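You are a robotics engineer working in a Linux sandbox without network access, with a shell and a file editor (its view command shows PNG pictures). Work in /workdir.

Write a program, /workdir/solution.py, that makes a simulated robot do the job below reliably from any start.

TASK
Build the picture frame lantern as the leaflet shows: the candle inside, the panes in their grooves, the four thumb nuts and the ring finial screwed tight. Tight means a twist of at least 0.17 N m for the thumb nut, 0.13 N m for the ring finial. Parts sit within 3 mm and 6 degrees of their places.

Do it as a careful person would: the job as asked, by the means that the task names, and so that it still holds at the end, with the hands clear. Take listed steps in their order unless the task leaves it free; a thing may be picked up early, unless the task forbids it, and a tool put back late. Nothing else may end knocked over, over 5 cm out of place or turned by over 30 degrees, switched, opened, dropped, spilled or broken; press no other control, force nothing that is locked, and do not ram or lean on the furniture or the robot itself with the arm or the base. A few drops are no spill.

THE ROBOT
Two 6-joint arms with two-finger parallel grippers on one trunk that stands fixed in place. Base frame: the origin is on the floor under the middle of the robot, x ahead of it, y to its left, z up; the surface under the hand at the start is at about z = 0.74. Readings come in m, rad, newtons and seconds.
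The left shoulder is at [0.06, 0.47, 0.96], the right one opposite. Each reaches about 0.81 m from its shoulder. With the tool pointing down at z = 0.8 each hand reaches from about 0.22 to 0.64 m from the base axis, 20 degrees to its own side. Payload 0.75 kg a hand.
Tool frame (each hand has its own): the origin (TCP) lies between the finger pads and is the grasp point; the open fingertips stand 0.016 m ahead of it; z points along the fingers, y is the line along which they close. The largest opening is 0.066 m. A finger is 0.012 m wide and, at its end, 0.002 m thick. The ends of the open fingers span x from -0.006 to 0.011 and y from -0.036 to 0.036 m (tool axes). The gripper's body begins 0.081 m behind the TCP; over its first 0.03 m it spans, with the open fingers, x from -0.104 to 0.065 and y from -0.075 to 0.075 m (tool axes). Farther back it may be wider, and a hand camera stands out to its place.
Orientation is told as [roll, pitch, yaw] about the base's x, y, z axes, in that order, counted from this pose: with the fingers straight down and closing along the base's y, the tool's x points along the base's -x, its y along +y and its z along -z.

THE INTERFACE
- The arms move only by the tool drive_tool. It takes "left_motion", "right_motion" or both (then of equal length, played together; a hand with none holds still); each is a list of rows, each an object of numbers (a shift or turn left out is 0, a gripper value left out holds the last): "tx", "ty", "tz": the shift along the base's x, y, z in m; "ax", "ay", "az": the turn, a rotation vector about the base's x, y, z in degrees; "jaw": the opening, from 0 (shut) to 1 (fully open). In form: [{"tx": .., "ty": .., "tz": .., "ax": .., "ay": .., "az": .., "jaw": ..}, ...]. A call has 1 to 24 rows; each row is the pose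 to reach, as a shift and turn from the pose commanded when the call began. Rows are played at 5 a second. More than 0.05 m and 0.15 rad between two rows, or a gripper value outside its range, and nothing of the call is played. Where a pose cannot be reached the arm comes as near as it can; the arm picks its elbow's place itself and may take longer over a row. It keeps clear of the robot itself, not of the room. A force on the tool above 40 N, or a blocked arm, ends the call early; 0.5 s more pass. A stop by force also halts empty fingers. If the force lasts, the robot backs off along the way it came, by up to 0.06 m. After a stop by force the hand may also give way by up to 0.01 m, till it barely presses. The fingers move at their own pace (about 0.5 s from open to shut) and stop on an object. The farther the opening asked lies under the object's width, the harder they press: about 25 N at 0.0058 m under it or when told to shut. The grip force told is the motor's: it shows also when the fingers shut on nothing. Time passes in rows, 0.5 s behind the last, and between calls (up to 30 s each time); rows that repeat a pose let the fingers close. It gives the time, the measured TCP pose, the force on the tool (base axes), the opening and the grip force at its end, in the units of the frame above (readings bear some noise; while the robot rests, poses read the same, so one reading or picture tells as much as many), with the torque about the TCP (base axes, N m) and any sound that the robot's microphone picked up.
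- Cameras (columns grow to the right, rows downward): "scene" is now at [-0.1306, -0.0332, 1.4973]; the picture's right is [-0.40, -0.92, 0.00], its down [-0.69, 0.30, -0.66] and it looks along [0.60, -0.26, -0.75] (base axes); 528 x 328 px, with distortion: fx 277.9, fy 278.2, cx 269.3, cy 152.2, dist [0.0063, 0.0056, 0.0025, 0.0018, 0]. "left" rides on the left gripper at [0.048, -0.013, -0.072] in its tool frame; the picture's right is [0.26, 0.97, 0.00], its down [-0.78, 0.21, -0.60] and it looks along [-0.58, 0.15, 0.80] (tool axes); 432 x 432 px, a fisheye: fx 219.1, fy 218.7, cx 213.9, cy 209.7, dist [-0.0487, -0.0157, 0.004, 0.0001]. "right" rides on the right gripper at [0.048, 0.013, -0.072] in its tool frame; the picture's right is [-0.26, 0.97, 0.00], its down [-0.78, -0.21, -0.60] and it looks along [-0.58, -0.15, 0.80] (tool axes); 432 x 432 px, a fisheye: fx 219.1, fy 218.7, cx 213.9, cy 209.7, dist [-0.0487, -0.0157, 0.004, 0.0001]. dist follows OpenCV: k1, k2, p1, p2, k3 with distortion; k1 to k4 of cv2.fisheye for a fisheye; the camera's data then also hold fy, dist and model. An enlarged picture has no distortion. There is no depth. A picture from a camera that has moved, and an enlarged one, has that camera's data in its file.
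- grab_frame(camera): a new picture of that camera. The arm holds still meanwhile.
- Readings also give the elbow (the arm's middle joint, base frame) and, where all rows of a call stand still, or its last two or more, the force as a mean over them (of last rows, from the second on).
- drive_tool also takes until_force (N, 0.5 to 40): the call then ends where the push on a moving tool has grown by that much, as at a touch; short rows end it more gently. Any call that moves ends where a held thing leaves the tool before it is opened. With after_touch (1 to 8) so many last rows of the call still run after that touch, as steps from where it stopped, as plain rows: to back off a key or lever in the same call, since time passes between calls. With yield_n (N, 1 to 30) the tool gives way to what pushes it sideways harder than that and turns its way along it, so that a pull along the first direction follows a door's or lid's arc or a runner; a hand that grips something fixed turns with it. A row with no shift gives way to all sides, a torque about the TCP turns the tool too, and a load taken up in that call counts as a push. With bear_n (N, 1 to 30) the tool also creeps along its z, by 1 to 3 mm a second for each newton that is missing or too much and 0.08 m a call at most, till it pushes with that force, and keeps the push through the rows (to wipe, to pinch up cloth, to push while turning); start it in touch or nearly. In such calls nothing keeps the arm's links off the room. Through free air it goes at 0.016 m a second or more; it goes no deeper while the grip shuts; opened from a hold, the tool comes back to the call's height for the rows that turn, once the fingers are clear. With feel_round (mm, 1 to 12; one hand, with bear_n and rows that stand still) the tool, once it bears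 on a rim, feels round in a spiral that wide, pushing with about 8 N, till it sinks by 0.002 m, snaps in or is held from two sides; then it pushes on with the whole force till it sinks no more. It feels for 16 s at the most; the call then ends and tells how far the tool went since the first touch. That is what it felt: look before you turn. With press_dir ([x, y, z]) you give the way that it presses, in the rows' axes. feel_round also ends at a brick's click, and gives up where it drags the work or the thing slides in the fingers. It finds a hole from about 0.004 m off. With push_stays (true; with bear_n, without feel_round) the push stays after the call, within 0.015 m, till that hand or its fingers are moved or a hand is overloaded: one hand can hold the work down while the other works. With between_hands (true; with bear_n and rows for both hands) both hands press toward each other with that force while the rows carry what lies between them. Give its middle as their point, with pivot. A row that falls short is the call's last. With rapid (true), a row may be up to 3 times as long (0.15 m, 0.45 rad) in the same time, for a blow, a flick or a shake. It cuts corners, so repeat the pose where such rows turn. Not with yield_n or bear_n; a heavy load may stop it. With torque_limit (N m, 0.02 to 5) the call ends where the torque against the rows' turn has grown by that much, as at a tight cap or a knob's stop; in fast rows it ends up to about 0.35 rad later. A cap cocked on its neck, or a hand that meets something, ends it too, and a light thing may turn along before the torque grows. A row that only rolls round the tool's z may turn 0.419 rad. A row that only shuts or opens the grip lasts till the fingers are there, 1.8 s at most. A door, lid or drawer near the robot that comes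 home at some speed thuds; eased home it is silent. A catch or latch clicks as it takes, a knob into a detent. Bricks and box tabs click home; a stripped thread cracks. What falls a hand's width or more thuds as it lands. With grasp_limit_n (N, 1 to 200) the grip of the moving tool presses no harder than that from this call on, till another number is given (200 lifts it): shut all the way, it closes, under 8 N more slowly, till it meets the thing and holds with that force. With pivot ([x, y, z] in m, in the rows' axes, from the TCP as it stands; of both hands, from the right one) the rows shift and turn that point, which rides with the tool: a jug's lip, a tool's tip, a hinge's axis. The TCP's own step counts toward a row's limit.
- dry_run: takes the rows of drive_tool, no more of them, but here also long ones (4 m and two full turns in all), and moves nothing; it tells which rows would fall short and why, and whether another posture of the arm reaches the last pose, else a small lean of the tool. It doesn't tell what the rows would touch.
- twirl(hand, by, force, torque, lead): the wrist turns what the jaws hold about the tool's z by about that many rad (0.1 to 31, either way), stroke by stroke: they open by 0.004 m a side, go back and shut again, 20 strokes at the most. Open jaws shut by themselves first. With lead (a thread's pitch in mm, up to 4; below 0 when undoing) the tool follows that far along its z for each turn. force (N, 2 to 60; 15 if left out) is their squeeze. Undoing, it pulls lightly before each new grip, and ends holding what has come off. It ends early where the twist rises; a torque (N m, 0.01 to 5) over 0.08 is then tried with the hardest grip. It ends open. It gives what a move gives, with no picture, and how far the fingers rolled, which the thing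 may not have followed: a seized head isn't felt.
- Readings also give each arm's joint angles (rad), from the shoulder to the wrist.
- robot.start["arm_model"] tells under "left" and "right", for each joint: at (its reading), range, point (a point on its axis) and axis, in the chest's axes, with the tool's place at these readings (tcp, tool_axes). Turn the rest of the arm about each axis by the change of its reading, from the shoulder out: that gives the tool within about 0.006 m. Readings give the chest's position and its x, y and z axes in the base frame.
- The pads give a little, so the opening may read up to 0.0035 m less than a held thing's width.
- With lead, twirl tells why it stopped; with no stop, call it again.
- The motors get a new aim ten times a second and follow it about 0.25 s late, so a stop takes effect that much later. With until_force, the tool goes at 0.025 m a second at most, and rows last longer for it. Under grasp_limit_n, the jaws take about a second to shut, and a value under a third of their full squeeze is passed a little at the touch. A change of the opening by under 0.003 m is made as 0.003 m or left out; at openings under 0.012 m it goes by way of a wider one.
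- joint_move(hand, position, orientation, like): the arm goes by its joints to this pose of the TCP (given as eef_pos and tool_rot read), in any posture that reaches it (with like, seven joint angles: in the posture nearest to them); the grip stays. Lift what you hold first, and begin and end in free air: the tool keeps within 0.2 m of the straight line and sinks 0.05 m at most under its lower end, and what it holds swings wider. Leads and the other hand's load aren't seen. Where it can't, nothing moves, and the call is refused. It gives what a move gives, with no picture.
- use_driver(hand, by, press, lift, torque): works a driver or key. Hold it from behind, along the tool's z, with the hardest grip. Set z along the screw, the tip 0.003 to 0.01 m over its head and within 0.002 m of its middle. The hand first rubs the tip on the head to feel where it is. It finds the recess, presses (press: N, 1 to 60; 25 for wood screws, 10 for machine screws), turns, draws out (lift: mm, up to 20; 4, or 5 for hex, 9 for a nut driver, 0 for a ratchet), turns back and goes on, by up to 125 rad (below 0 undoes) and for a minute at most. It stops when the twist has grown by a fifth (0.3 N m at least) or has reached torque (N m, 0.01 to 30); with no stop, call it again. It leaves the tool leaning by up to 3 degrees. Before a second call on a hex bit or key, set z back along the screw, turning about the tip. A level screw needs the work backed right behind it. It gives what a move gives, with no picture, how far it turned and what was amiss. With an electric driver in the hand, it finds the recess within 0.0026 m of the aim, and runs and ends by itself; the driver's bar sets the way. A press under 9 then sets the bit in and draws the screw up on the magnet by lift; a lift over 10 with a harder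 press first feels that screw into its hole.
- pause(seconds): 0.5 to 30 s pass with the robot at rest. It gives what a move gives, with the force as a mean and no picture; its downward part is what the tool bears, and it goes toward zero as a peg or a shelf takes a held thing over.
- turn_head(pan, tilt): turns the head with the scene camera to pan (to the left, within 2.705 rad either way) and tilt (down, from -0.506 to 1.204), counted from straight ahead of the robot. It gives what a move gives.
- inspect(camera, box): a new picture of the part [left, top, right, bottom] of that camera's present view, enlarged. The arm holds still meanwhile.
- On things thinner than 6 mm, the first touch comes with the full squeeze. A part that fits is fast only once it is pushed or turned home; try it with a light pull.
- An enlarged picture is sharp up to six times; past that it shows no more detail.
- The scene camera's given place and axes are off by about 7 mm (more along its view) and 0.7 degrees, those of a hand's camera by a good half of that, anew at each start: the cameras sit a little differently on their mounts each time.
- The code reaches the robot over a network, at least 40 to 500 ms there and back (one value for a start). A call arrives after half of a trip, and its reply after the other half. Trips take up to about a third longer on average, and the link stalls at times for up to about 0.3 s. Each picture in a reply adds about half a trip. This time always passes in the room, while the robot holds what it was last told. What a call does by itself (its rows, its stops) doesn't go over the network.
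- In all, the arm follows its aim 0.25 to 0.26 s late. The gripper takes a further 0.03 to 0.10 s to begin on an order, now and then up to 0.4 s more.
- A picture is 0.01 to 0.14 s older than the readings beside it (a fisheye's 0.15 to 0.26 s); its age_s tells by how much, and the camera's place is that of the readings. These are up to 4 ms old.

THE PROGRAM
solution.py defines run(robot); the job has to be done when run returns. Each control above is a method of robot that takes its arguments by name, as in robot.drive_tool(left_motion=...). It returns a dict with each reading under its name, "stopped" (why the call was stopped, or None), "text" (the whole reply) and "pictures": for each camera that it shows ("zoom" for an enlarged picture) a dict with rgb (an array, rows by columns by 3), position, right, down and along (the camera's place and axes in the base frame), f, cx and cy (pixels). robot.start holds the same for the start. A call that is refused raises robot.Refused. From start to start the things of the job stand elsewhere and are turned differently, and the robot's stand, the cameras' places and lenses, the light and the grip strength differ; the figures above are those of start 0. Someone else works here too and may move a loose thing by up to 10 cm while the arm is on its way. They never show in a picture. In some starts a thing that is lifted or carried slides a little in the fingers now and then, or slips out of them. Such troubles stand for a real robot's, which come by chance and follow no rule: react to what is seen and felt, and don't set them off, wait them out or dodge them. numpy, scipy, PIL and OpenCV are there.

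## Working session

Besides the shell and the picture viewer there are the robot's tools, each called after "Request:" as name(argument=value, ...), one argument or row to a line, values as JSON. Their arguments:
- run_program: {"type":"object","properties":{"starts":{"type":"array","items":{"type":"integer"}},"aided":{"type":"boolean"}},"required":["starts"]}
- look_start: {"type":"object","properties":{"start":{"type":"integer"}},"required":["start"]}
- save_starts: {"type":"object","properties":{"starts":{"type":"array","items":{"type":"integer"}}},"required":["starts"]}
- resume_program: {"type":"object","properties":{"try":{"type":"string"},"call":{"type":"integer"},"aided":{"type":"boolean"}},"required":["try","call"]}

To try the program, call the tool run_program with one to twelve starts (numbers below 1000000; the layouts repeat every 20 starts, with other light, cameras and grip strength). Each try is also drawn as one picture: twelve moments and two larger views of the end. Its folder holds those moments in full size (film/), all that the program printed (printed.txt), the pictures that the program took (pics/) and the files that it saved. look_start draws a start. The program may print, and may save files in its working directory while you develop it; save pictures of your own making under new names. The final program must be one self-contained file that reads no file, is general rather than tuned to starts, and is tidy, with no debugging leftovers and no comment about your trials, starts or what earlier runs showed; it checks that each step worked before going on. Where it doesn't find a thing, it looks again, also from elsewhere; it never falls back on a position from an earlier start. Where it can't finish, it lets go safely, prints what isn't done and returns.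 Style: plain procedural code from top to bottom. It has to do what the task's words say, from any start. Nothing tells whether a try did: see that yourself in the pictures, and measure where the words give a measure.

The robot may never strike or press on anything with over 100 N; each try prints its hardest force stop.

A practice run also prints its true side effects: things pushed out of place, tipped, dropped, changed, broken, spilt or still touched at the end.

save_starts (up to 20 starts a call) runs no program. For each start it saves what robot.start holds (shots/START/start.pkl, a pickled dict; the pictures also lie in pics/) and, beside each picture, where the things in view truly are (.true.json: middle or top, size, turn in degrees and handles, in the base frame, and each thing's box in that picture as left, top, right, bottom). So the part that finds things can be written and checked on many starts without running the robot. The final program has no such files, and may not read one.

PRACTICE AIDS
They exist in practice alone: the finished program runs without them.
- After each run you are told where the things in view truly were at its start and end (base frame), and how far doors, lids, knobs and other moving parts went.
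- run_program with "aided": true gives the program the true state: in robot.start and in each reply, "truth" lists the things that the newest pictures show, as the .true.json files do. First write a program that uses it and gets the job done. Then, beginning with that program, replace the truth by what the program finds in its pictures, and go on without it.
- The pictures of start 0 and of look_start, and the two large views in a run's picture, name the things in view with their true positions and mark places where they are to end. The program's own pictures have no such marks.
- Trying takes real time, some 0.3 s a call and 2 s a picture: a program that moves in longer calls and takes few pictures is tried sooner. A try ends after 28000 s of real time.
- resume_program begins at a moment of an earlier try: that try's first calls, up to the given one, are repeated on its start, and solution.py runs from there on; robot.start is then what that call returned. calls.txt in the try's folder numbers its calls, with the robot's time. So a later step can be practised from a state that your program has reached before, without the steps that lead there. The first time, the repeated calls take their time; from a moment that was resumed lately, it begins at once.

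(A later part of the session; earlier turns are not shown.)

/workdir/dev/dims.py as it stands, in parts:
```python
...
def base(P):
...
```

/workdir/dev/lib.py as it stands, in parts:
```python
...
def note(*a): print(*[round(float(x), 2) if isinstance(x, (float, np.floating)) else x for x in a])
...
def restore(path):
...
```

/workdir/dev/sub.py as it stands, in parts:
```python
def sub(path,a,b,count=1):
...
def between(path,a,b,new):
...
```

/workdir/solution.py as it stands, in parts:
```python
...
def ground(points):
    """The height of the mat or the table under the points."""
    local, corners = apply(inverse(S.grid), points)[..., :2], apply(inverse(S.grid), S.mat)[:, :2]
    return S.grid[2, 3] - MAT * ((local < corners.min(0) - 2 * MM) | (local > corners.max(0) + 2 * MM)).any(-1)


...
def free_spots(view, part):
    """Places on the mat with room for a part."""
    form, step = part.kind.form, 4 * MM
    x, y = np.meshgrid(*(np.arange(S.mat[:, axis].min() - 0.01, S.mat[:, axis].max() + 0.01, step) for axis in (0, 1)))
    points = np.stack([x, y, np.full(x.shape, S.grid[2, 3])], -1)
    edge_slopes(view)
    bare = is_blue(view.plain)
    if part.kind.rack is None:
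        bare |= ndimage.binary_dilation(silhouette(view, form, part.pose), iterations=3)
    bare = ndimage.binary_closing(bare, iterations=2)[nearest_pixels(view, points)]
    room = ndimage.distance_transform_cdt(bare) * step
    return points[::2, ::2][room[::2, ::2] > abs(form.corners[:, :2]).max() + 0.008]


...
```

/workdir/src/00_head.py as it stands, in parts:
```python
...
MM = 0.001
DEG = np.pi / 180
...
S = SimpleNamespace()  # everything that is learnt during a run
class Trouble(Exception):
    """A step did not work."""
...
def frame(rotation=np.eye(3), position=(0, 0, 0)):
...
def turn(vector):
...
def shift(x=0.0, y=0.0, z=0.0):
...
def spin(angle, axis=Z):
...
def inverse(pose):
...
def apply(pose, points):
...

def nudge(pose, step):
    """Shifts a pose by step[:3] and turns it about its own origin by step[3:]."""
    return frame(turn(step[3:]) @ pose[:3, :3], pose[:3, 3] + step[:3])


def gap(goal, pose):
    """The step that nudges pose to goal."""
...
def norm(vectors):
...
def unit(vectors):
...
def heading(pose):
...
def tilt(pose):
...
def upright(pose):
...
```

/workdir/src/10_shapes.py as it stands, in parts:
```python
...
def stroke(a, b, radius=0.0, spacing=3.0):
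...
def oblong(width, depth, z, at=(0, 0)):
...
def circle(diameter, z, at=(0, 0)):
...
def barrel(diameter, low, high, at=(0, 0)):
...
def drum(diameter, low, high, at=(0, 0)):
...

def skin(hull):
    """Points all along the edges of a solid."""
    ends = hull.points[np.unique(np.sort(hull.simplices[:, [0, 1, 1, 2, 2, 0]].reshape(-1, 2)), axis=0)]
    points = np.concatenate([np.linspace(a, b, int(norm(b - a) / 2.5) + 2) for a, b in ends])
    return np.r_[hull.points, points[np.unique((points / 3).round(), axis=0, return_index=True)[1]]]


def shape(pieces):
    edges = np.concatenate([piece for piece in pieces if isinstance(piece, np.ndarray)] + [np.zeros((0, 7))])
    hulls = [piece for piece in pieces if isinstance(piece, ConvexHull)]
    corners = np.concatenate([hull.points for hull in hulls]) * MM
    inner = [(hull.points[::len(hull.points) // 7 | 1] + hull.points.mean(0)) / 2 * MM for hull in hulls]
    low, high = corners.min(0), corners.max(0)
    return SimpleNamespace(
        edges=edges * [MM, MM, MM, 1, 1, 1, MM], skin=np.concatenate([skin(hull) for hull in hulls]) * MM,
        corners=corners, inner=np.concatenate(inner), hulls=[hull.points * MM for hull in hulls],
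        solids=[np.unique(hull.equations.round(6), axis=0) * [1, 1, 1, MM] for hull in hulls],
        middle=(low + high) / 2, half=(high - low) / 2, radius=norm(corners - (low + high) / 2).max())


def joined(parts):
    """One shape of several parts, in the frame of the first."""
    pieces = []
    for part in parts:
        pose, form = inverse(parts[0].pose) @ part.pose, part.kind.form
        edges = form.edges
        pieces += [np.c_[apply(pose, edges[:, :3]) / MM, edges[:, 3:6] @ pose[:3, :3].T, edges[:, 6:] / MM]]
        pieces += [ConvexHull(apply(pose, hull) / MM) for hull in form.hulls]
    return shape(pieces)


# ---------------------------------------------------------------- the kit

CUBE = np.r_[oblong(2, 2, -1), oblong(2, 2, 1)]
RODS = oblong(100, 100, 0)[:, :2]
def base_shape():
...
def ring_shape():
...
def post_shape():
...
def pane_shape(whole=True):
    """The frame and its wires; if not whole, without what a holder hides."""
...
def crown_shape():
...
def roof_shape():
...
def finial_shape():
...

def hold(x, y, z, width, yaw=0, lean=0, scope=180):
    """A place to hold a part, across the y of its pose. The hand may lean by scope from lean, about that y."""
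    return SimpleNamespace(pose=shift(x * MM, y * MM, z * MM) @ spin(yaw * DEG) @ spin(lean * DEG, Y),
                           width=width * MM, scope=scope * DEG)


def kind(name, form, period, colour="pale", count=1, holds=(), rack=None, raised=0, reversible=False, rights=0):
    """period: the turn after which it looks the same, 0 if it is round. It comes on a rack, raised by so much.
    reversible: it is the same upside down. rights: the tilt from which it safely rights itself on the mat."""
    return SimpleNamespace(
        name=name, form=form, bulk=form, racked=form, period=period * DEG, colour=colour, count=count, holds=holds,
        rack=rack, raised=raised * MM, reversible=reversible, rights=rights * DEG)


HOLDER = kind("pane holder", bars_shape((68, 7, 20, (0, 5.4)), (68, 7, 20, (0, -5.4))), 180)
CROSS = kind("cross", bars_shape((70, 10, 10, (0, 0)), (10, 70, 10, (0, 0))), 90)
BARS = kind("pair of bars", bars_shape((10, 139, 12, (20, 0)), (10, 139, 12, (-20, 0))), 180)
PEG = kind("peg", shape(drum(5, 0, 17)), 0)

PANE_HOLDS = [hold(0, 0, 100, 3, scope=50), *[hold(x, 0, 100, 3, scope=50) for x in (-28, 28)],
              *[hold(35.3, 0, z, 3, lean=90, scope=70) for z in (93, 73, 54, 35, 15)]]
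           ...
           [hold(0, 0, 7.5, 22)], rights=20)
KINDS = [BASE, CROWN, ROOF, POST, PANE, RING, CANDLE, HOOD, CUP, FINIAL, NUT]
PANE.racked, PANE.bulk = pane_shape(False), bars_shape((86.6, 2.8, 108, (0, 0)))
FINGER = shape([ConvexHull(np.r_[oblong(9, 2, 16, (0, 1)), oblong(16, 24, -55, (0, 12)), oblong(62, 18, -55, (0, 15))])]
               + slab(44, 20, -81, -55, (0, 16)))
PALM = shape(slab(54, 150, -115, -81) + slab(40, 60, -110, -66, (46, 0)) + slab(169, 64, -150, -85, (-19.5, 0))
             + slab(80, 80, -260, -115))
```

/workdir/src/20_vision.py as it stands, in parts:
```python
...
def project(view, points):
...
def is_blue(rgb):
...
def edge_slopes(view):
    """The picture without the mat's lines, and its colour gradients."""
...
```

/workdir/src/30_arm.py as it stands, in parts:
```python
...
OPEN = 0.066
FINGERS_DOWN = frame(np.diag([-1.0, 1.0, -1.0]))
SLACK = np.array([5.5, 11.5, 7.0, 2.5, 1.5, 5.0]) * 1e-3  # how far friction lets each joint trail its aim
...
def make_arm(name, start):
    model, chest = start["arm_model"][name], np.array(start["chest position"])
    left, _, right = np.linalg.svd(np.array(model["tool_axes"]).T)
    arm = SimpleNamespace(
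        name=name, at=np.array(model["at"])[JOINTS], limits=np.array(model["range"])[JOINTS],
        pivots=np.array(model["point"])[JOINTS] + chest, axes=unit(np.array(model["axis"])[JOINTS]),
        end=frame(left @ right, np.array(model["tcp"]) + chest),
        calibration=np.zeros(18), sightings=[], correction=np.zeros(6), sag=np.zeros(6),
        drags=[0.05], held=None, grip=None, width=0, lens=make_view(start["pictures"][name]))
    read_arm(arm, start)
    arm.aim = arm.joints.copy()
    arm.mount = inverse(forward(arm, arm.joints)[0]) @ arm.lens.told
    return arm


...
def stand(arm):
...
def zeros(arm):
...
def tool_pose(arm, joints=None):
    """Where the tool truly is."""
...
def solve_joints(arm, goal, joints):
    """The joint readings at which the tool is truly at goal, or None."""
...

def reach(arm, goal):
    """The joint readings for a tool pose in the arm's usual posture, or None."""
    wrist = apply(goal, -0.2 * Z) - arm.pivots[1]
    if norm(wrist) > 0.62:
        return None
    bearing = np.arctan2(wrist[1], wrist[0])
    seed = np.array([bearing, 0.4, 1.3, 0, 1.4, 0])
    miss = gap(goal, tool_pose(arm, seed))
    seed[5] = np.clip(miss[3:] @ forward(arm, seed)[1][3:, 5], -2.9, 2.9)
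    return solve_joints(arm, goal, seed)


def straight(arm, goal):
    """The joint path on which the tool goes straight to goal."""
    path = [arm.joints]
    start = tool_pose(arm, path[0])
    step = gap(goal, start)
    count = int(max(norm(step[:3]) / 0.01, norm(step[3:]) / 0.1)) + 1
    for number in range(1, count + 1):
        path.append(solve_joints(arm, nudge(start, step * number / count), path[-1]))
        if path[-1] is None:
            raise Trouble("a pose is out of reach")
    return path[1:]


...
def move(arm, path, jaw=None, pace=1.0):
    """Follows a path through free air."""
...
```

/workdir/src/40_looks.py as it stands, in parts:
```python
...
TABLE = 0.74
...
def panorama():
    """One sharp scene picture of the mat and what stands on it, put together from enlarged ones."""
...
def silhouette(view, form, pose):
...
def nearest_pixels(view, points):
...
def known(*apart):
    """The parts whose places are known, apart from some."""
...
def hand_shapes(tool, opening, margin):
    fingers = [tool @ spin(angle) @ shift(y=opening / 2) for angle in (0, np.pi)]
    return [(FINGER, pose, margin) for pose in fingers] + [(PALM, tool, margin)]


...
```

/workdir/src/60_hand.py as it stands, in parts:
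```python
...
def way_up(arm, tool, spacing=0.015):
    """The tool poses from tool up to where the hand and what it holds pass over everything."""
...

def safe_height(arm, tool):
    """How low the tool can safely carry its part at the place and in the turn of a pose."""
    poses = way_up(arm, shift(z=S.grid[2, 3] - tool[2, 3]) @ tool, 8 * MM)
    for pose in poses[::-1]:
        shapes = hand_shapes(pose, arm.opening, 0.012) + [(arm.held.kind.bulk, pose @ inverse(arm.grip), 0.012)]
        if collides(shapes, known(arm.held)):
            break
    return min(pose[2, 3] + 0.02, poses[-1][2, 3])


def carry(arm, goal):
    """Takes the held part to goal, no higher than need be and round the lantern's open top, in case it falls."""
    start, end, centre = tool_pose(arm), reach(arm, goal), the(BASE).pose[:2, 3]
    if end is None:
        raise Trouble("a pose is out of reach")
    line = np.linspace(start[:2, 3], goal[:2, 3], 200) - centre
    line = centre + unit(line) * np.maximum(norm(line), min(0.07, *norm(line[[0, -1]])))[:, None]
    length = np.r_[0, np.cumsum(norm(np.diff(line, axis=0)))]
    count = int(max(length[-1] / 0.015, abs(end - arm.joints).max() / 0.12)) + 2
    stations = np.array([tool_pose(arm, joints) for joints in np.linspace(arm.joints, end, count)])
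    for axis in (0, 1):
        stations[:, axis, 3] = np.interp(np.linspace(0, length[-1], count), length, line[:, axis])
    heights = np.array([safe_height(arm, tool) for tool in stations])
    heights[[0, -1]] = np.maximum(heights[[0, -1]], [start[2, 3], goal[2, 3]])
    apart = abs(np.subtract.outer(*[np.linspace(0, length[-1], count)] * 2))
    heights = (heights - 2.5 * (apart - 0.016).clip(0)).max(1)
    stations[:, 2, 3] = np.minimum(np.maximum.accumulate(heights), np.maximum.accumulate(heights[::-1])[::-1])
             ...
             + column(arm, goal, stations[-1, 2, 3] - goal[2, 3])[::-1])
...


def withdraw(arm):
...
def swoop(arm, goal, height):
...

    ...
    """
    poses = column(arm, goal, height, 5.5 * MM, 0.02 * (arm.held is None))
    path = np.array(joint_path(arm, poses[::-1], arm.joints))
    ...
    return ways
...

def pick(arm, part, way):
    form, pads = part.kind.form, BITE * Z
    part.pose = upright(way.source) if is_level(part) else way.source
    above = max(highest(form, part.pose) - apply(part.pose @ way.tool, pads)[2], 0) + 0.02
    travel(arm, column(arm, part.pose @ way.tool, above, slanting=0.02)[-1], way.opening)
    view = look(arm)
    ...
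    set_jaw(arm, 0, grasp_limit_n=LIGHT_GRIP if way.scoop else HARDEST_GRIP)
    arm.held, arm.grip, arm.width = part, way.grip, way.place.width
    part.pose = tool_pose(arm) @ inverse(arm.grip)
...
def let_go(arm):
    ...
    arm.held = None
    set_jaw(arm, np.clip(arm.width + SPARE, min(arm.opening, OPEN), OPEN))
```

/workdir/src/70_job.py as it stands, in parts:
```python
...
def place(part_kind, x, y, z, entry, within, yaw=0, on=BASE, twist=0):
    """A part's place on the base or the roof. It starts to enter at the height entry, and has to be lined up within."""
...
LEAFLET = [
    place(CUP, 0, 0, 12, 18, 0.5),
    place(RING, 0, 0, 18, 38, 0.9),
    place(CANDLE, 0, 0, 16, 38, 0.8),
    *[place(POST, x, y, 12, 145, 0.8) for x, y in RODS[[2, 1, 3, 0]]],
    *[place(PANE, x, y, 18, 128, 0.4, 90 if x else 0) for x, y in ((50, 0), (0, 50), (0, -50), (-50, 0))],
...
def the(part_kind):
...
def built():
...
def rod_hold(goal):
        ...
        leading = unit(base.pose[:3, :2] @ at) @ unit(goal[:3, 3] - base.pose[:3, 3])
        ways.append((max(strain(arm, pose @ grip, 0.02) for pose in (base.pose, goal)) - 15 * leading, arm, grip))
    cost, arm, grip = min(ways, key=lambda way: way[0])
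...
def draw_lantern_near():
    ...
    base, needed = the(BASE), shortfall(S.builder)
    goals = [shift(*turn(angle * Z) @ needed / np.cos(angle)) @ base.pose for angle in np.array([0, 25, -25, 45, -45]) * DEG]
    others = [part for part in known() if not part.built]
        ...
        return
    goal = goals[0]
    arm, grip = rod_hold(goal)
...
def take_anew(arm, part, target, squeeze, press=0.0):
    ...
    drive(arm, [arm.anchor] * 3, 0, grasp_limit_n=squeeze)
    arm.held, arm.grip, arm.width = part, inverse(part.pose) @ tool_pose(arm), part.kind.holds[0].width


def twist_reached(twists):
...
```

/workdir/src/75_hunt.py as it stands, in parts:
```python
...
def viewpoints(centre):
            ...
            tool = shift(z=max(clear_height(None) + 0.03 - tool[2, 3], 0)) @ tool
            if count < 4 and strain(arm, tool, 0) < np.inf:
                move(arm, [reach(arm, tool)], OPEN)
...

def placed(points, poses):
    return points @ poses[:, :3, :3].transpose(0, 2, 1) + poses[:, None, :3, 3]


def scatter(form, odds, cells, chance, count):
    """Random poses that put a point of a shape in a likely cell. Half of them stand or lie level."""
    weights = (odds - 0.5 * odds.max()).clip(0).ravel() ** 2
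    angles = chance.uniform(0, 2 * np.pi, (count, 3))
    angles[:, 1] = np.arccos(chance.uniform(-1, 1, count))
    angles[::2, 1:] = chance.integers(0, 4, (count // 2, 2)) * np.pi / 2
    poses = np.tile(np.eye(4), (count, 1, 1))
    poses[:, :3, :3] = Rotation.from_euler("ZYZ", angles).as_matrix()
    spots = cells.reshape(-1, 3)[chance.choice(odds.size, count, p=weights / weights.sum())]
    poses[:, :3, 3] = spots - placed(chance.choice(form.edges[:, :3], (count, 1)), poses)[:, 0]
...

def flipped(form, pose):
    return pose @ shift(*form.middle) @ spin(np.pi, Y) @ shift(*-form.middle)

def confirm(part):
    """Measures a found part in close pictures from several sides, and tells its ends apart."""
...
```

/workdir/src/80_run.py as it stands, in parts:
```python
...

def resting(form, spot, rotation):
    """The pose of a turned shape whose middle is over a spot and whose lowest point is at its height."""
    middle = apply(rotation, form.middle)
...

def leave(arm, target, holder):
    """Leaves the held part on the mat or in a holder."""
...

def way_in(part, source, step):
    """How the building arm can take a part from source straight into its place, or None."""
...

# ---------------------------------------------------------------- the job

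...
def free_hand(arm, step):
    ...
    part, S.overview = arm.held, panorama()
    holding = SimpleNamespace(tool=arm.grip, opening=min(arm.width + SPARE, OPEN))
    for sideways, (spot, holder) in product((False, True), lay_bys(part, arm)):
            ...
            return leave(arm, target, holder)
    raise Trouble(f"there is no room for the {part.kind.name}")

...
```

```bash
cd /workdir/dev; cat > ed.py <<'EOF'
from sub import *
between('src/10_shapes.py','def skin(hull):','def joined(parts)','''def shape(pieces):
    edges = np.concatenate([piece for piece in pieces if isinstance(piece, np.ndarray)] + [np.zeros((0, 7))])
    hulls = [piece for piece in pieces if isinstance(piece, ConvexHull)]
    corners = np.concatenate([hull.points for hull in hulls]) * MM
    inner = [(hull.points[::len(hull.points) // 7 | 1] + hull.points.mean(0)) / 2 * MM for hull in hulls]
    low, high = corners.min(0), corners.max(0)
    return SimpleNamespace(
        edges=edges * [MM, MM, MM, 1, 1, 1, MM], corners=corners, inner=np.concatenate(inner), skin=None,
        hulls=[hull.points * MM for hull in hulls],
        solids=[np.unique(hull.equations.round(6), axis=0) * [1, 1, 1, MM] for hull in hulls],
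        middle=(low + high) / 2, half=(high - low) / 2, radius=norm(corners - (low + high) / 2).max())


def skin(form):
    """Points all over a shape's solids, in no order. Corners and edges are sure to be among them."""
    if form.skin is None:
        weights = np.array([(a, b, 30 - a - b) for a in range(31) for b in range(31 - a)]) / 30
        weights = weights[np.argsort((weights > 0).sum(1))]
        points = np.concatenate([weights @ hull[ConvexHull(hull).simplices] for hull in form.hulls])
        points = points.transpose(1, 0, 2).reshape(-1, 3)
        spacing = np.clip(form.radius / 12, 3 * MM, 12 * MM)
        points = points[np.unique((points / spacing).round() @ [1, 1e3, 1e6], return_index=True)[1]]
        form.skin = np.random.default_rng(0).permutation(np.r_[form.corners, points])
    return form.skin


''')
sub('src/00_head.py','''def nudge(pose, step):''','''def placed(points, poses):
    """The points at each of many poses."""
    return points @ poses[:, :3, :3].transpose(0, 2, 1) + poses[:, None, :3, 3]


def moved(poses, vectors):
    """Shifts a pose, or each of many."""
    poses = poses.copy()
    poses[..., :3, 3] += vectors
    return poses


def nudge(pose, step):''')
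between('src/75_hunt.py','def placed(points, poses):','def scatter(','')
between('src/30_arm.py','def reach(arm, goal):','def straight(','''def postures(arm, tools):
    """Rough joint angles, with the elbow up, for many tool poses, and how far the wrist is from the shoulder."""
    tools, side = inverse(stand(arm)) @ tools, arm.axes[0, 2]
    wrists = tools[:, :3, 3] - HAND * tools[:, :3, 2] - arm.pivots[1]
    stretch, bearing = norm(wrists), np.arctan2(wrists[:, 1], wrists[:, 0])
    slope, bend = np.arccos(wrists[:, 2] / stretch), np.arccos((stretch / (2 * LINK)).clip(0, 1))
    cos, sin = np.cos(bearing)[:, None], np.sin(bearing)[:, None]
    ahead, across, up = cos * tools[:, 0] + sin * tools[:, 1], cos * tools[:, 1] - sin * tools[:, 0], tools[:, 2]
    cos, sin = np.cos(slope + bend)[:, None], np.sin(slope + bend)[:, None]
    below, along = cos * ahead - sin * up, sin * ahead + cos * up
    joints = np.c_[side * bearing, slope - bend - CRANK, 2 * bend + CRANK, side * np.arctan2(across[:, 2], below[:, 2]),
                   np.arccos(along[:, 2].clip(-1, 1)), side * np.arctan2(along[:, 1], -along[:, 0])]
    return joints - zeros(arm), stretch


def reach(arm, goal):
    """The joint readings for a tool pose in the arm's usual posture, or None."""
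    return solve_joints(arm, goal, postures(arm, goal[None])[0][0])


''')
sub('src/30_arm.py','FINGERS_DOWN = frame','''LINK, HAND = 0.303, 0.2  # the length of the upper arm and of the forearm, and from the wrist to the TCP
CRANK = 0.195  # how far the upper arm leans at the shoulder's zero
FINGERS_DOWN = frame''')
sub('src/40_looks.py','''    fingers = [tool @ spin(angle) @ shift(y=opening / 2) for angle in (0, np.pi)]
    return [(FINGER, pose, margin) for pose in fingers] + [(PALM, tool, margin)]''','''    fingers = [moved(pose, (pose[..., :3, 1].T * opening / 2).T) for pose in (tool, tool @ spin(np.pi))]
    return [(FINGER, pose, margin) for pose in fingers] + [(PALM, tool, margin)]''')
EOF
python3 ed.py
cat > ../src/50_plan.py <<'EOF'


# ---------------------------------------------------------------- room for the hands

STRETCH = 0.594  # the farthest that the wrist is taken from the shoulder
STEEPEST = 56 * DEG  # the most that a hand leans
TRUNK = 0.175  # how far ahead the robot's own body reaches
GRIPPER_BODY = np.r_[oblong(169, 64, -81, (-19.5, 0)), oblong(54, 150, -111)] * MM
MAT = 6 * MM  # the mat's thickness
SLANT = 0.02  # how far an open hand comes in the plane of its pads


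def lowest(form, pose):
    return apply(pose, form.corners)[:, 2].min()


def highest(form, pose):
    return apply(pose, form.corners)[:, 2].max()


def clear_height(held):
    return 0.03 + max(highest(part.kind.form, part.pose) for part in known(held))


def inside(points, form, pose, margin):
    local = apply(inverse(pose), points)
    near = (abs(local - form.middle) < form.half + margin).all(-1)
    near[near] = np.any([(local[near] @ planes[:, :3].T + planes[:, 3] < margin).all(1) for planes in form.solids], 0)
    return near


def ground(points):
    """The height of the mat or the table under the points."""
    local, corners = apply(inverse(S.grid), points)[..., :2], apply(inverse(S.grid), S.mat)[:, :2]
    return S.grid[2, 3] - MAT * ((local < corners.min(0) - 2 * MM) | (local > corners.max(0) + 2 * MM)).any(-1)


def chart(parts):
    """Makes a chart, with cells of 1 mm, of how high the parts stand."""
    low, high = S.mat.min(0) - 0.15, S.mat.max(0) + 0.15
    cells = np.stack(np.meshgrid(np.arange(low[0], high[0], MM), np.arange(low[1], high[1], MM), 0, indexing="ij"), -1)
    heights = ground(cells[:, :, 0])
    for part in parts:
        for hull, planes in zip(part.kind.bulk.hulls, part.kind.bulk.solids):
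            planes, index = planes @ inverse(part.pose), ((apply(part.pose, hull) - low) / MM).astype(int).clip(0)
            window = tuple(slice(index[:, axis].min(), index[:, axis].max() + 2) for axis in (0, 1))
            outside, upward = cells[window][:, :, 0] @ planes[:, :3].T + planes[:, 3], planes[:, 2] > 1e-6
            top = (-outside[..., upward] / planes[upward, 2]).min(-1)
            covered = (outside + top[..., None] * planes[:, 2] < 0.3 * MM).all(-1)
            heights[window] = np.maximum(heights[window], top * covered)
    S.chart = SimpleNamespace(low=low, heights=heights.astype(np.float32), grown={})


def clearance(points, form, margin):
    """How far points of a shape are above the chart, grown by margin. The palm also keeps off what is behind the mat."""
    if margin not in S.chart.grown:
        width = 2 * int(np.ceil(margin / MM)) + 1
        disc = cv2.getStructuringElement(cv2.MORPH_ELLIPSE, (width, width))
        S.chart.grown[margin] = cv2.dilate(S.chart.heights, disc) + margin
    index = [((points[..., axis] - S.chart.low[axis]) / MM + 0.5).astype(np.int32) for axis in (0, 1)]
    heights = S.chart.grown[margin].ravel()[np.ravel_multi_index(index, S.chart.heights.shape, "clip")]
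    if form is PALM:
        heights = np.maximum(heights, TABLE + (points[..., 0] - S.mat[:, 0].max() - 0.02) / 0.15)
    return points[..., 2] - heights


def collides(shapes, part=None):
    """At which of many poses shapes meet what is on the chart or, if one is given, a part."""
    free = np.arange(len(shapes[0][1]))
    for share, (form, poses, margin) in product(range(8), shapes):
        points = placed(skin(form)[share::8], poses[free])
        meets = clearance(points, form, margin) < 0 if part is None else inside(points, part.kind.bulk, part.pose, margin)
        free = free[~meets.any(1)]
    return ~np.isin(np.arange(len(poses)), free)


def open_hands(tools, openings):
    return hand_shapes(tools, openings, 0.4 * MM)[:2] + [(PALM, tools, 5 * MM)]


def drawn_in(arm, tools):
    """Tool poses, shifted toward the shoulder where the arm could not reach them."""
    wrists = tools[..., :3, 3] - HAND * tools[..., :3, 2] - apply(stand(arm), arm.pivots[1])
    excess = (norm(wrists[..., :2]) - np.sqrt((STRETCH ** 2 - wrists[..., 2] ** 2).clip(0))).clip(0)
    return moved(tools, -excess[..., None] * unit(wrists * [1, 1, 0]))


def lifted(tools, height, slanting):
    """Tool poses raised by height, for the first slanting in the plane of the pads."""
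    slant = Z - tools[..., :3, 1] * tools[..., 2, 1:2]
    return moved(tools, (slant / slant[..., 2:] - Z) * min(height, slanting) + height * Z)


def column(arm, tool, rise, spacing=0.015, slanting=0.0):
    """The tool poses on the way up from tool."""
    heights = np.linspace(0, max(rise, 0), int(max(rise, 0) / spacing) + 2)
    return [drawn_in(arm, lifted(tool, height, slanting)) for height in heights]


def leaning(tools):
    return np.arccos(np.clip(-tools[..., 2, 2], -1, 1))


def strain(arm, tools, straight_up):
    """The cost of tool poses from which the hand has to go straight up so far; inf where that is out of reach."""
    (joints, stretch), (raised, farther) = postures(arm, tools), postures(arm, moved(tools, straight_up * Z))
    stretch, both = np.maximum(stretch, farther), np.array([joints, raised])
    within = ((both > arm.limits[:, 0] + [0, 0.1, 0, 0.35, 0, 0.35])
              & (both < arm.limits[:, 1] - [0, 0.1, 0.3, 0.35, 0.15, 0.35])).all((0, 2))
    within &= (stretch < STRETCH) & (both[..., 4].min(0) > 0.3)
    within &= (placed(GRIPPER_BODY, tools)[..., 0].min(1) > TRUNK) | (tools[:, 2, 3] > 0.9)
    yaw = abs(np.arctan2(-tools[:, 1, 0], -tools[:, 0, 0]))
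    cost = leaning(tools) / (10 * DEG) + 0.3 * yaw + (stretch - 0.565).clip(0) / 0.008 + 2 * (abs(joints[:, 3]) - 1).clip(0)
    return np.where(within, cost, np.inf)


def has_room(arm, part, poses, grips, openings):
    """Whether the open hand can come down to each of many grips on a part, and lift the part."""
    tools, free = poses @ grips, np.ones(len(poses), bool)
    rises = clear_height(part) - placed(CUBE * part.kind.form.half + part.kind.form.middle, poses)[..., 2].min(1)
    last = np.full((len(poses), 2), np.inf)
    for height in np.r_[0, 0.01, np.arange(SLANT, 0.2, 0.015)]:
        upward = lifted(tools, height, SLANT)
        steps = drawn_in(arm, upward)
        fresh = free & (height < rises + SLANT) & (norm(steps[:, :2, 3] - last) > 2 * MM)
        free[fresh], last[fresh] = ~collides(open_hands(steps[fresh], openings[fresh])), steps[fresh, :2, 3]
        fresh &= free & (norm(steps[:, :2, 3] - upward[:, :2, 3]) > MM) & (poses[:, 2, 2] > 0.998)
        free[fresh] = ~collides([(part.kind.bulk, steps[fresh] @ inverse(grips[fresh]), 8 * MM)])
    return free


def free_spots(view, part):
    """Places on the mat with room for a part."""
    form, step = part.kind.form, 4 * MM
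    x, y = np.meshgrid(*(np.arange(S.mat[:, axis].min() - 0.01, S.mat[:, axis].max() + 0.01, step) for axis in (0, 1)))
    points = np.stack([x, y, np.full(x.shape, S.grid[2, 3])], -1)
    edge_slopes(view)
    bare = is_blue(view.plain)
    if part.kind.rack is None:
        bare |= ndimage.binary_dilation(silhouette(view, form, part.pose), iterations=3)
    bare = ndimage.binary_closing(bare, iterations=2)[nearest_pixels(view, points)]
    room = ndimage.distance_transform_cdt(bare) * step
    return points[::2, ::2][room[::2, ::2] > abs(form.corners[:, :2]).max() + 0.008]


# ---------------------------------------------------------------- planning how a part gets to its place

BITE = 11 * MM  # how far ahead of the TCP the fingertips hold a thing
SPARE = 16 * MM  # how much wider than a part the fingers open


def flipped(form, pose):
    return pose @ shift(*form.middle) @ spin(np.pi, Y) @ shift(*-form.middle)


def alike(part_kind, pose):
    """The poses that cannot be told from a pose."""
    poses = [pose, flipped(part_kind.form, pose)] if part_kind.reversible and tilt(pose) > 2.5 * DEG else [pose]
    angles = np.arange(0, 2 * np.pi - 1e-6, part_kind.period or 15 * DEG)
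    return np.array([one @ spin(angle) for one in poses for angle in angles])


def way_to_hold(place, grip, opening, cost, tool=None):
    """grip: the tool's pose in the part's frame; tool: that pose as the hand comes, if the part then swings in line."""
    return SimpleNamespace(place=place, grip=grip, tool=grip if tool is None else tool, scoop=tool is not None,
                           opening=min(opening, OPEN), cost=cost)


def pinches(place):
    for lean, shy, spare in product(np.arange(-place.scope, place.scope + 1e-6, 5 * DEG), (0, 3 * MM), (SPARE, 7 * MM)):
        grip = place.pose @ spin(lean, Y) @ shift(z=BITE + shy) @ FINGERS_DOWN
        yield way_to_hold(place, grip, place.width + spare, place.cost + shy / MM + (SPARE - spare) / (2 * MM))


def scoops(place):
    """For a pane that lies too flat to be pinched: one finger goes under its edge."""
    for lean, slope, depth in product(np.arange(-30, 31, 15) * DEG, np.arange(10, 51, 10) * DEG, (0.012, 0.007)):
        edge, ahead = place.pose @ shift(z=8 * MM) @ spin(lean, Y), shift(z=0.016 - depth) @ FINGERS_DOWN
        rise, cost = depth * np.tan(slope), place.cost + 4 + (0.012 - depth) / MM + (slope + abs(lean)) / (8 * DEG)
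        for side in (1, -1):
            tool = edge @ spin(side * slope, X) @ shift(y=-side * rise / 2) @ ahead
            yield way_to_hold(place, edge @ ahead, rise + place.width / np.cos(slope) + 7 * MM, cost, tool)


def ways_to_hold(part_kind):
    if part_kind.ways is None:
        ways = [way for place in part_kind.holds for way in [*pinches(place), *(scoops(place) if part_kind is PANE else [])]]
        hands = open_hands(np.array([way.tool for way in ways]), np.array([way.opening for way in ways]))
        blocked_ways = collides(hands, SimpleNamespace(kind=part_kind, pose=np.eye(4)))
        part_kind.ways = [way for way, is_blocked in zip(ways, blocked_ways) if not is_blocked]
    return part_kind.ways


def access(arm, part, poses, ways, straight_up, taking=False, steepest=STEEPEST):
    """For each way to hold a part: the least cost of putting or taking it at any of some poses, and that pose."""
    grips = np.array([way.tool if taking else way.grip for way in ways]).reshape(-1, 4, 4)
    openings = np.array([way.opening if taking or not way.scoop else way.place.width + SPARE for way in ways])
    costs = np.full((len(poses), len(ways)), np.inf)
    where, how = np.nonzero(-poses[:, 2, :3] @ grips[:, :3, 2].T > np.cos(steepest + 0.02))
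    costs[where, how] = strain(arm, poses[where] @ grips[how], straight_up)
    where, how = np.nonzero(costs < np.inf)
    costs[where, how] += np.where(has_room(arm, part, poses[where], grips[how], openings[how]), 0, np.inf)
    return costs.min(0), poses[costs.argmin(0)]


def resting(form, spot, rotation):
    """The pose of a turned shape whose middle is over a spot and whose lowest point is at its height."""
    middle = apply(rotation, form.middle)
    return shift(*spot - [*middle[:2], lowest(form, rotation)]) @ rotation


def rests(part, spot, holder):
    """How a part can be left at a spot, upright or on its side, and the poses in which the hand may let it go."""
    form, rights = part.kind.form, part.kind.rights * (tilt(part.pose) > 45 * DEG)
    tilts = [spin(side * rights, axis) for side in (1, -1) for axis in (X, Y)] if rights else []
    step = 360 if holder else 90 if form.half[0] > 0.035 else 45
    turns = [spin(yaw) for yaw in np.arange(0, (part.kind.period or DEG) - 1e-6, step * DEG)]
    if part.kind.lies and tilt(part.pose) > 2.5 * DEG:
        turns += [spin(yaw * DEG) @ spin(np.pi / 2, Y) for yaw in range(0, 180 if part.kind.reversible else 360, step)]
    for rotation in turns:
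        pose = resting(form, spot[:3, 3], frame(spot[:3, :3]) @ rotation)
        poses = list(alike(part.kind, pose))
        if tilt(pose) < DEG:
            poses += [resting(form, spot[:3, 3], lean @ frame(one[:3, :3])) for one in poses for lean in tilts]
        on_mat = ground(apply(pose, form.corners)).min() == S.grid[2, 3]
        if holder or on_mat and not collides([(form, moved(pose[None], 7 * MM * Z), 6 * MM)])[0]:
            yield SimpleNamespace(pose=pose, puts=np.array(poses), holder=holder, entry=0.032 if holder else 0.022, routes={})


def lay_bys(part):
    """Where a part may be left for a while, the handiest first: for each place a list of rests."""
    if part.kind is PANE:
        holders = [other for other in known() if other.kind is HOLDER]
        holders.sort(key=lambda holder: norm(holder.pose[:3, 3] - part.pose[:3, 3]))
        return [list(rests(part, holder.pose, holder)) for holder in holders
                if not collides([(PANE.bulk, moved(holder.pose[None], 0.025 * Z), 4 * MM)])[0]]
    spots, chosen = free_spots(S.overview, part), []
    cost = norm(spots - part.pose[:3, 3]) + norm(spots - the(BASE).pose[:3, 3])
    for arm in (min(S.arms, key=lambda arm: norm(arm.pivots[1] - part.pose[:3, 3])), S.builder):
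        cost += 6 * (abs(norm(spots[:, :2] - arm.pivots[1][:2]) - 0.43) - 0.09).clip(0)
    for spot in spots[np.argsort(cost)]:
        if len(chosen) < 16 and spot[0] > S.mat[:, 0].min() + 0.035 and all(norm(spot - other) > 0.03 for other in chosen):
            chosen.append(spot)
    return [list(rests(part, shift(*spot) @ spin(heading(S.grid)), None)) for spot in chosen]


def takings(arm, part, pose, ways, straight_up):
    """The cheapest of the ways in which an arm can take a part at pose, each with its cost and source."""
    ways = [way for way in ways if not way.scoop or pose is part.pose and tilt(pose) > 10 * DEG]
    costs, sources = access(arm, part, alike(part.kind, pose), ways, straight_up, True)
    return [SimpleNamespace(**{**vars(way), "cost": way.cost + cost, "source": source, "arm": arm})
            for way, cost, source in zip(ways, costs, sources) if cost < np.inf]


def best_move(part, ways, costs, targets, rest):
    """Of ways to take a part, with what each costs from there on, the cheapest that does not graze it; or None."""
    for number in np.argsort(costs + [way.cost for way in ways]):
        way = ways[number]
        if costs[number] == np.inf:
            return None
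        tools = np.array(column(way.arm, way.source @ way.tool, 0.06, 5 * MM, SLANT))
        if not collides(open_hands(tools, way.opening), SimpleNamespace(kind=part.kind, pose=way.source)).any():
            return SimpleNamespace(**{**vars(way), "cost": way.cost + costs[number], "target": targets[number], "rest": rest})
    return None


def endings(part, step):
    """The ways in which the building arm can hold a part as it puts it in its place, each with its target."""
    ways = [way for way in ways_to_hold(part.kind) if not step.twist or way.place is part.kind.holds[0]]
    costs, targets = access(S.builder, part, alike(part.kind, step.support.pose @ step.pose), ways, step.entry + 0.012,
                            steepest=0 if step.twist else 30 * DEG)
    return [SimpleNamespace(**{**vars(way), "cost": way.cost + cost, "target": target})
            for way, cost, target in zip(ways, costs, targets) if cost < np.inf]


def route(part, pose, last_ways, stops, hops, straight_up=0.03):
    """The first move of a route on which a part at pose gets to its place with so many rests between, or None."""
    if not hops:
        ways = takings(S.builder, part, pose, last_ways, straight_up)
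        return best_move(part, ways, np.zeros(len(ways)), [way.target for way in ways], None)
    moves = []
    for arm in S.arms:
        ways, found = takings(arm, part, pose, ways_to_hold(part.kind), straight_up), 0
        for stop in stops if ways else []:
            for rest in stop:
                costs, targets = access(arm, part, rest.puts, ways, rest.entry)
                if costs.min() < np.inf and hops not in rest.routes:
                    rest.routes[hops] = route(part, rest.pose, last_ways, stops, hops - 1)
                if rest.routes.get(hops):
                    costs += rest.routes[hops].cost + 3 * (abs(targets[:, 2, 2] - rest.pose[2, 2]) > 1e-3) + found
                    moves += filter(None, [best_move(part, ways, costs, targets, rest)])
            found += any(move.arm is arm for move in moves)
            if found == (3 if hops == 1 else 1):
                break
    return min(moves, key=lambda move: move.cost, default=None)
EOF
cat > ed.py <<'EOF'
from sub import *
between('src/75_hunt.py','def flipped(form, pose):','def confirm(','')
sub('src/75_hunt.py','strain(arm, tool, 0) < np.inf','strain(arm, tool[None], 0)[0] < np.inf')
sub('src/10_shapes.py','def hold(x, y, z, width, yaw=0, lean=0, scope=180):','def hold(x, y, z, width, yaw=0, lean=0, scope=180, cost=0):')
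sub('src/10_shapes.py','width=width * MM, scope=scope * DEG)','width=width * MM, scope=scope * DEG, cost=cost)')
between('src/10_shapes.py','def kind(name','HOLDER = kind','''def kind(name, form, period, colour="pale", count=1, holds=(), rack=None, raised=0, reversible=False, rights=0, lies=False):
    """period: the turn after which it looks the same, 0 if it is round. It comes on a rack, raised by so much.

    reversible: it is the same upside down. rights: the tilt from which it safely rights itself on the mat.
    lies: it can be left on its side.
    """
    return SimpleNamespace(
        name=name, form=form, bulk=form, racked=form, period=period * DEG, colour=colour, count=count, holds=holds,
        ways=None, rack=rack, raised=raised * MM, reversible=reversible, rights=rights * DEG, lies=lies)


''')
between('src/10_shapes.py','PANE_HOLDS = [','KINDS = [','''PANE_HOLDS = [*[hold(x, 0, 100, 3, scope=50, cost=abs(x) / 10) for x in (0, -18, 18, -35, 35)],
              *[hold(35.3, 0, z, 3, lean=90, scope=70, cost=4) for z in (98, 76, 54, 32, 10)]]
POST_HOLDS = [hold(0, 0, z, 20, cost=cost) for z, cost in ((62, 0), (80, 2), (95, 3), (108, 5))]
CROWN_HOLDS = [hold(x, 49, 6.5, 30, yaw, cost=abs(x) / 6) for x in (0, -22, 22) for yaw in (0, 180)]
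CANDLE_HOLDS = [hold(0, 0, z, 28, cost=cost) for z, cost in ((40, 0), (51, 3), (25, 3), (10, 4))]

BASE = kind("base", base_shape(), 90)
CROWN = kind("crown plate", crown_shape(), 90, holds=CROWN_HOLDS, rack=BARS, raised=12, reversible=True, rights=10)
ROOF = kind("roof", roof_shape(), 90, "dark", holds=[hold(0, 0, 42, 28)], rights=25)
POST = kind("post", post_shape(), 90, "dark", 4, POST_HOLDS, PEG, reversible=True, lies=True)
PANE = kind("pane", pane_shape(), 180, "brass", 4, PANE_HOLDS, HOLDER, reversible=True, lies=True)
RING = kind("beaded ring", ring_shape(), 22.5, holds=[hold(0, 0, 6.5, 57)],
            rack=CROSS, raised=10, reversible=True, rights=20)
CANDLE = kind("candle", shape(drum(28, 0, 59) + stroke(59.5 * Z, 65 * Z, 0.5, 0.7)), 0, holds=CANDLE_HOLDS,
              rights=5, lies=True)
HOOD = kind("hood", shape(drum(46, 0, 8) + circle(9.4, 12) + circle(7, 0)), 0, holds=[hold(0, 0, 6.5, 46)],
            rights=25, lies=True)
CUP = kind("candle cup", shape(drum(36, 0, 26) + circle(31.5, 26)), 0, "brass", holds=[hold(0, 0, 14, 36)],
           rights=20, lies=True)
FINIAL = kind("ring finial", finial_shape(), 180, "brass", rights=10,
              holds=[hold(0, 0, 7.5, 18), hold(0, 0, 29.2, 33, 90, cost=3)])
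NUT = kind("thumb nut", shape(barrel(22, 0, 13) + circle(22, 0.7) + circle(22, 13) + circle(6.5, 0)), 0, "brass", 4,
           [hold(0, 0, 7.5, 22)], rights=20, lies=True)
''')
between('src/60_hand.py','def safe_height(arm, tool):','def carry(','''def safe_height(arm, tool):
    """How low the tool can safely carry its part at the place and in the turn of a pose."""
    height, ceiling = S.grid[2, 3], way_up(arm, shift(z=S.grid[2, 3] - tool[2, 3]) @ tool)[-1][2, 3]
    for _ in range(3):
        pose = drawn_in(arm, shift(z=height - tool[2, 3]) @ tool)
        shapes = hand_shapes(pose, arm.opening, 0.012) + [(arm.held.kind.bulk, pose @ inverse(arm.grip), 0.012)]
        room = min(clearance(apply(place, skin(form)), form, margin).min() for form, place, margin in shapes)
        height = min(height + max(0.016 - room, 0), ceiling)
    return height


''')
sub('src/60_hand.py','''    heights = np.array([safe_height''','''    chart(known(arm.held))
    heights = np.array([safe_height''')
sub('src/60_hand.py','slanting=0.02)[-1], way.opening)','slanting=SLANT)[-1], way.opening)')
sub('src/60_hand.py','slanting=0.02)[-1]','slanting=SLANT)[-1]')
sub('src/60_hand.py','5.5 * MM, 0.02 * (arm.held is None))','5.5 * MM, SLANT * (arm.held is None))')
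sub('src/60_hand.py','def pick(arm, part, way):\n    form, pads = part.kind.form, BITE * Z','def pick(part, way):\n    arm, form, pads = way.arm, part.kind.form, BITE * Z')
sub('src/60_hand.py','arm.held, arm.grip, arm.width = part, way.grip, way.place.width','arm.held, arm.grip, arm.width, arm.release = part, way.grip, way.place.width, way.release')
sub('src/60_hand.py','np.clip(arm.width + SPARE, min(arm.opening, OPEN), OPEN)','max(arm.release, arm.opening)')
sub('src/30_arm.py','width=0, lens','width=0, release=0, lens')
sub('src/50_plan.py','''                           opening=min(opening, OPEN), cost=cost)''','''                           opening=min(opening, OPEN), release=min(opening if tool is None else SPARE, OPEN), cost=cost)''')
sub('src/50_plan.py','way.opening if taking or not way.scoop else way.place.width + SPARE','way.opening if taking else way.release')
sub('src/70_job.py','''    arm.held, arm.grip, arm.width = part, inverse(part.pose) @ tool_pose(arm), part.kind.holds[0].width
''','''    arm.held, arm.grip, arm.width = part, inverse(part.pose) @ tool_pose(arm), part.kind.holds[0].width
    arm.release = arm.width + SPARE
''')
sub('src/70_job.py','max(strain(arm, pose @ grip, 0.02) for pose in (base.pose, goal))','strain(arm, np.array([base.pose, goal]) @ grip, 0.02).max()')
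between('src/70_job.py','    goals = [shift(*turn(angle * Z) @ needed','    goal = goals[0]','''    if norm(needed) < 8 * MM or the(CROWN).built:
        return
    chart(known(*built()))
    goals = np.array([moved(base.pose, turn(angle * DEG * Z) @ needed / np.cos(angle * DEG)) for angle in (0, 25, -25, 45, -45)])
    goals = goals[~collides([(BASE.form, moved(goals, 6 * MM * Z), 5 * MM)])]
    if not len(goals):
        return
''')
between('src/80_run.py','def resting(form','def leave(','')
between('src/80_run.py','def way_in(','# ---------------------------------------------------------------- the job','''def next_move(part, step):
    """The move that takes a part into its place, or else to a rest on its way there; or None."""
    chart(known(part))
    last_ways = endings(part, step)
    straight_up = step.entry + 0.012 if norm(gap(part.pose, step.support.pose @ step.pose)[:2]) < 0.01 else 0.03
    direct = route(part, part.pose, last_ways, [], 0, straight_up)
    if direct is not None:
        return direct
    for arm in S.arms:
        withdraw(arm)
    S.overview = panorama()
    stops = lay_bys(part)
    return next(filter(None, (route(part, part.pose, last_ways, stops, hops, straight_up) for hops in (1, 2))), None)


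def fetch(part, step):
    """Gets a part into the building hand, by way of other places if need be; gives the pose that it is to have."""
    for _ in range(6):
        way = next_move(part, step)
        if way is None:
            break
        note("RELAY" if way.rest else "PLAN", part.kind.name, way.arm.name, way.cost, "scoop" * way.scoop, way.place.pose[:3, 3] * 1000, way.target[:3, 3], "yaw", heading(way.source @ way.tool @ FINGERS_DOWN) / DEG, heading(way.target @ way.grip @ FINGERS_DOWN) / DEG, "lean", leaning(way.source @ way.tool) / DEG, leaning(way.target @ way.grip) / DEG, "tilt", tilt(way.source) / DEG, tilt(way.target) / DEG, "open", way.opening * 1000)
        pick(part, way)
        if way.rest is None:
            return way.target
        leave(way.arm, way.target, way.rest.holder)
    raise Trouble(f"the {part.kind.name} cannot be reached")


''')
between('src/80_run.py','    holding = SimpleNamespace(tool=arm.grip','    raise Trouble(f"there is no room','''    chart(known(part))
    holding = SimpleNamespace(grip=arm.grip, release=arm.release)
    for rest in sorted(sum(lay_bys(part), []), key=lambda rest: tilt(rest.pose) > DEG):
        costs, targets = access(arm, part, moved(rest.puts, 3 * MM * Z), [holding], rest.entry)
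        if costs[0] < np.inf:
            return leave(arm, moved(targets[0], -3 * MM * Z), rest.holder)
''')
EOF
python3 ed.py; cd ..; bash dev/build.sh dev/none.py; cat dev/replay.py | head -30
cat > dev/t20.py <<'EOF'
from lib import *
import lib
def overview(run='038_start56'):
    """a made-up scene picture of the known parts"""
    size=np.array(S.scene.rgb.shape[1::-1]); z=3
    v=SimpleNamespace(**{**vars(S.scene),'focal':S.scene.focal*z,'centre':S.scene.centre*z}); v.rgb=np.full((*(size*z)[::-1],3),200,np.float32)
    cv2.fillConvexPoly(v.rgb,project(v,S.mat).astype(np.int32),(90,140,190))
    for p in known(): v.rgb[silhouette(v,p.kind.form,p.pose)]=150
    v.plain=v.rgb; v.slopes=1; return v
lib.withdraw=lambda a:0; lib.panorama=overview
def fpick(part,way): way.arm.held=part; way.arm.grip=way.grip
def fleave(arm,target,holder):
    part=arm.held; form=part.kind.form; part.pose=target; arm.held=None
    if tilt(target)<45*DEG: part.pose=resting(form,np.r_[apply(target,form.middle)[:2],S.grid[2,3]],spin(heading(target)))
lib.pick=fpick; lib.leave=fleave
if __name__=='__main__':
    print(len(skin(FINGER)),len(skin(PALM)),[(k.name,len(skin(k.bulk))) for k in KINDS])
    restore('/workdir/runs/038_start56/cp_0135_step1.pkl')
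    cup=the(CUP); cup.built=False; cup.pose=shift(0.342,0.11,S.grid[2,3])
    for arm in S.arms:
        for _ in range(20):
            j=np.random.uniform([-1,0,0.6,-2.5,0.3,-2.7],[1,1,2,2.5,2,2.7]); e=postures(arm,tool_pose(arm,j)[None])[0][0]-j
            if abs(e).max()>0.05: print(arm.name,j,e)
    for step in LEAFLET:
        t=time.time(); step.support=the(step.on)
        part=min((p for p in S.parts if p.kind is step.kind and not p.built),key=lambda p:norm(p.pose[:3,3]-the(BASE).pose[:3,3]))
        part.pose=upright(part.pose)
        try: target=fetch(part,step)
        except Trouble as e: print(e); target=step.support.pose@step.pose
        part.pose=target; part.built=True; S.builder.held=None; print('   ',round(time.time()-t,1),'s')
EOF
cd dev; python3 t20.py | sed 's/  */ /g' | paste -sd' ' | sed 's/ s /s\n/g'
```

```text
"""replays the recorded replies of a run to the present code (only valid while the calls are the same)"""
from lib import *
import lib
def shot(*a,**k): pass
def _sag(*a): pass
def checkpoint(*a): pass
def panorama_of(run):
    R=replies(run); heads=[i for i,r in enumerate(R) if r[0]=='turn_head']
    it=iter(R[heads[0]:])
    def command(name,**k):
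        r=next(it); assert r[0]==name,(r[0],name); d=dict(r[2]); d['pictures']={c:{**p,'rgb':cv2.imdecode(p['rgb'],1)} for c,p in d['pictures'].items()}; return d
    lib.command=command; S.misprint=np.zeros((2,200))
    return find_mat()
652 1212 [('base', 754), ('crown plate', 448), ('roof', 1265), ('post', 410), ('pane', 348), ('beaded ring', 824), ('candle', 1026), ('hood', 634), ('candle cup', 754), ('ring finial', 748), ('thumb nut', 288)] RELAY candle cup left 0.01 [ 0. 0. 14.] [ 0.26 -0.04 0.74] yaw 0.0 0.65 lean 0.0 0.0 tilt 0.0 0.0 open 52.0 PLAN candle cup right 0.01 [ 0. 0. 14.] [ 0.43 -0.16 0.75] yaw 0.65 1.23 lean 0.0 0.01 tilt 0.0 0.01 open 52.0  0.9s
PLAN beaded ring right 1.07 [0. 0. 6.5] [ 0.43 -0.16 0.76] yaw 11.84 1.23 lean 5.0 4.99 tilt 0.0 0.01 open 66.0  0.2s
RELAY candle left 0.01 [ 0. 0. 40.] [ 0.26 -0.04 0.74] yaw -0.09 0.65 lean 0.0 0.0 tilt 0.0 0.0 open 44.0 PLAN candle right 0.01 [ 0. 0. 40.] [ 0.43 -0.16 0.76] yaw 0.65 1.23 lean 0.0 0.01 tilt 0.0 0.01 open 44.0  2.6s
PLAN post right 0.01 [ 0. 0. 62.] [ 0.38 -0.11 0.75] yaw 0.26 1.23 lean 0.0 0.01 tilt 0.0 0.01 open 36.0  0.3s
PLAN post right 2.46 [ 0. 0. 62.] [ 0.48 -0.11 0.75] yaw 0.21 1.23 lean 10.0 9.99 tilt 0.0 0.01 open 36.0  0.1s
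PLAN post right 0.01 [ 0. 0. 62.] [ 0.38 -0.21 0.75] yaw 0.85 1.23 lean 0.0 0.01 tilt 0.0 0.01 open 36.0  0.2s
PLAN post right 0.01 [ 0. 0. 62.] [ 0.48 -0.21 0.75] yaw 0.27 1.23 lean 0.0 0.01 tilt 0.0 0.01 open 36.0  0.1s
PLAN pane right 0.53 [ 0. 0. 100.] [ 0.43 -0.11 0.76] yaw 0.61 1.23 lean 0.0 0.01 tilt 0.0 0.01 open 19.0  0.4s
PLAN pane right 0.47 [ 0. 0. 100.] [ 0.38 -0.16 0.76] yaw 0.49 -88.77 lean 0.0 0.01 tilt 0.0 0.01 open 19.0  0.1s
PLAN pane right 1.6 [ 0. 0. 100.] [ 0.48 -0.16 0.76] yaw 0.39 -88.77 lean 5.0 5.0 tilt 0.0 0.01 open 19.0  0.1s
PLAN pane right 0.01 [ 0. 0. 100.] [ 0.43 -0.21 0.76] yaw 0.32 1.23 lean 0.0 0.01 tilt 0.0 0.01 open 19.0  0.1s
RELAY crown plate left 4.54 [ 0. 49. 6.5] [0.3 0.13 0.74] yaw 0.67 0.65 lean 0.0 0.0 tilt 0.0 0.0 open 46.0 PLAN crown plate right 4.53 [ 0. 49. 6.5] [ 0.43 -0.16 0.87] yaw 0.65 1.23 lean 10.0 9.99 tilt 0.0 0.01 open 46.0  0.9s
PLAN thumb nut right 0.01 [0. 0. 7.5] [ 0.38 -0.11 0.88] yaw 0.01 1.23 lean 0.0 0.01 tilt 0.0 0.01 open 38.0  0.2s
PLAN thumb nut right 1.64 [0. 0. 7.5] [ 0.48 -0.11 0.88] yaw 0.01 1.23 lean 0.0 0.01 tilt 0.0 0.01 open 38.0  0.1s
PLAN thumb nut right 0.01 [0. 0. 7.5] [ 0.38 -0.21 0.88] yaw 0.01 1.23 lean 0.0 0.01 tilt 0.0 0.01 open 38.0  0.1s
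PLAN thumb nut right 0.01 [0. 0. 7.5] [ 0.48 -0.21 0.88] yaw 0.02 1.23 lean 0.0 0.01 tilt 0.0 0.01 open 38.0  0.1s
PLAN roof right 8.19 [ 0. 0. 42.] [ 0.43 -0.16 0.87] yaw 0.64 1.23 lean 30.0 29.99 tilt 0.0 0.01 open 44.0  0.1s
PLAN hood right 0.01 [0. 0. 6.5] [ 0.43 -0.16 0.92] yaw -0.0 1.23 lean 0.0 0.01 tilt 0.0 0.01 open 62.0  0.2s
PLAN ring finial right 0.48 [0. 0. 7.5] [ 0.43 -0.16 0.93] yaw -89.55 1.23 lean 0.0 0.01 tilt 0.0 0.01 open 34.0  0.2 s
```

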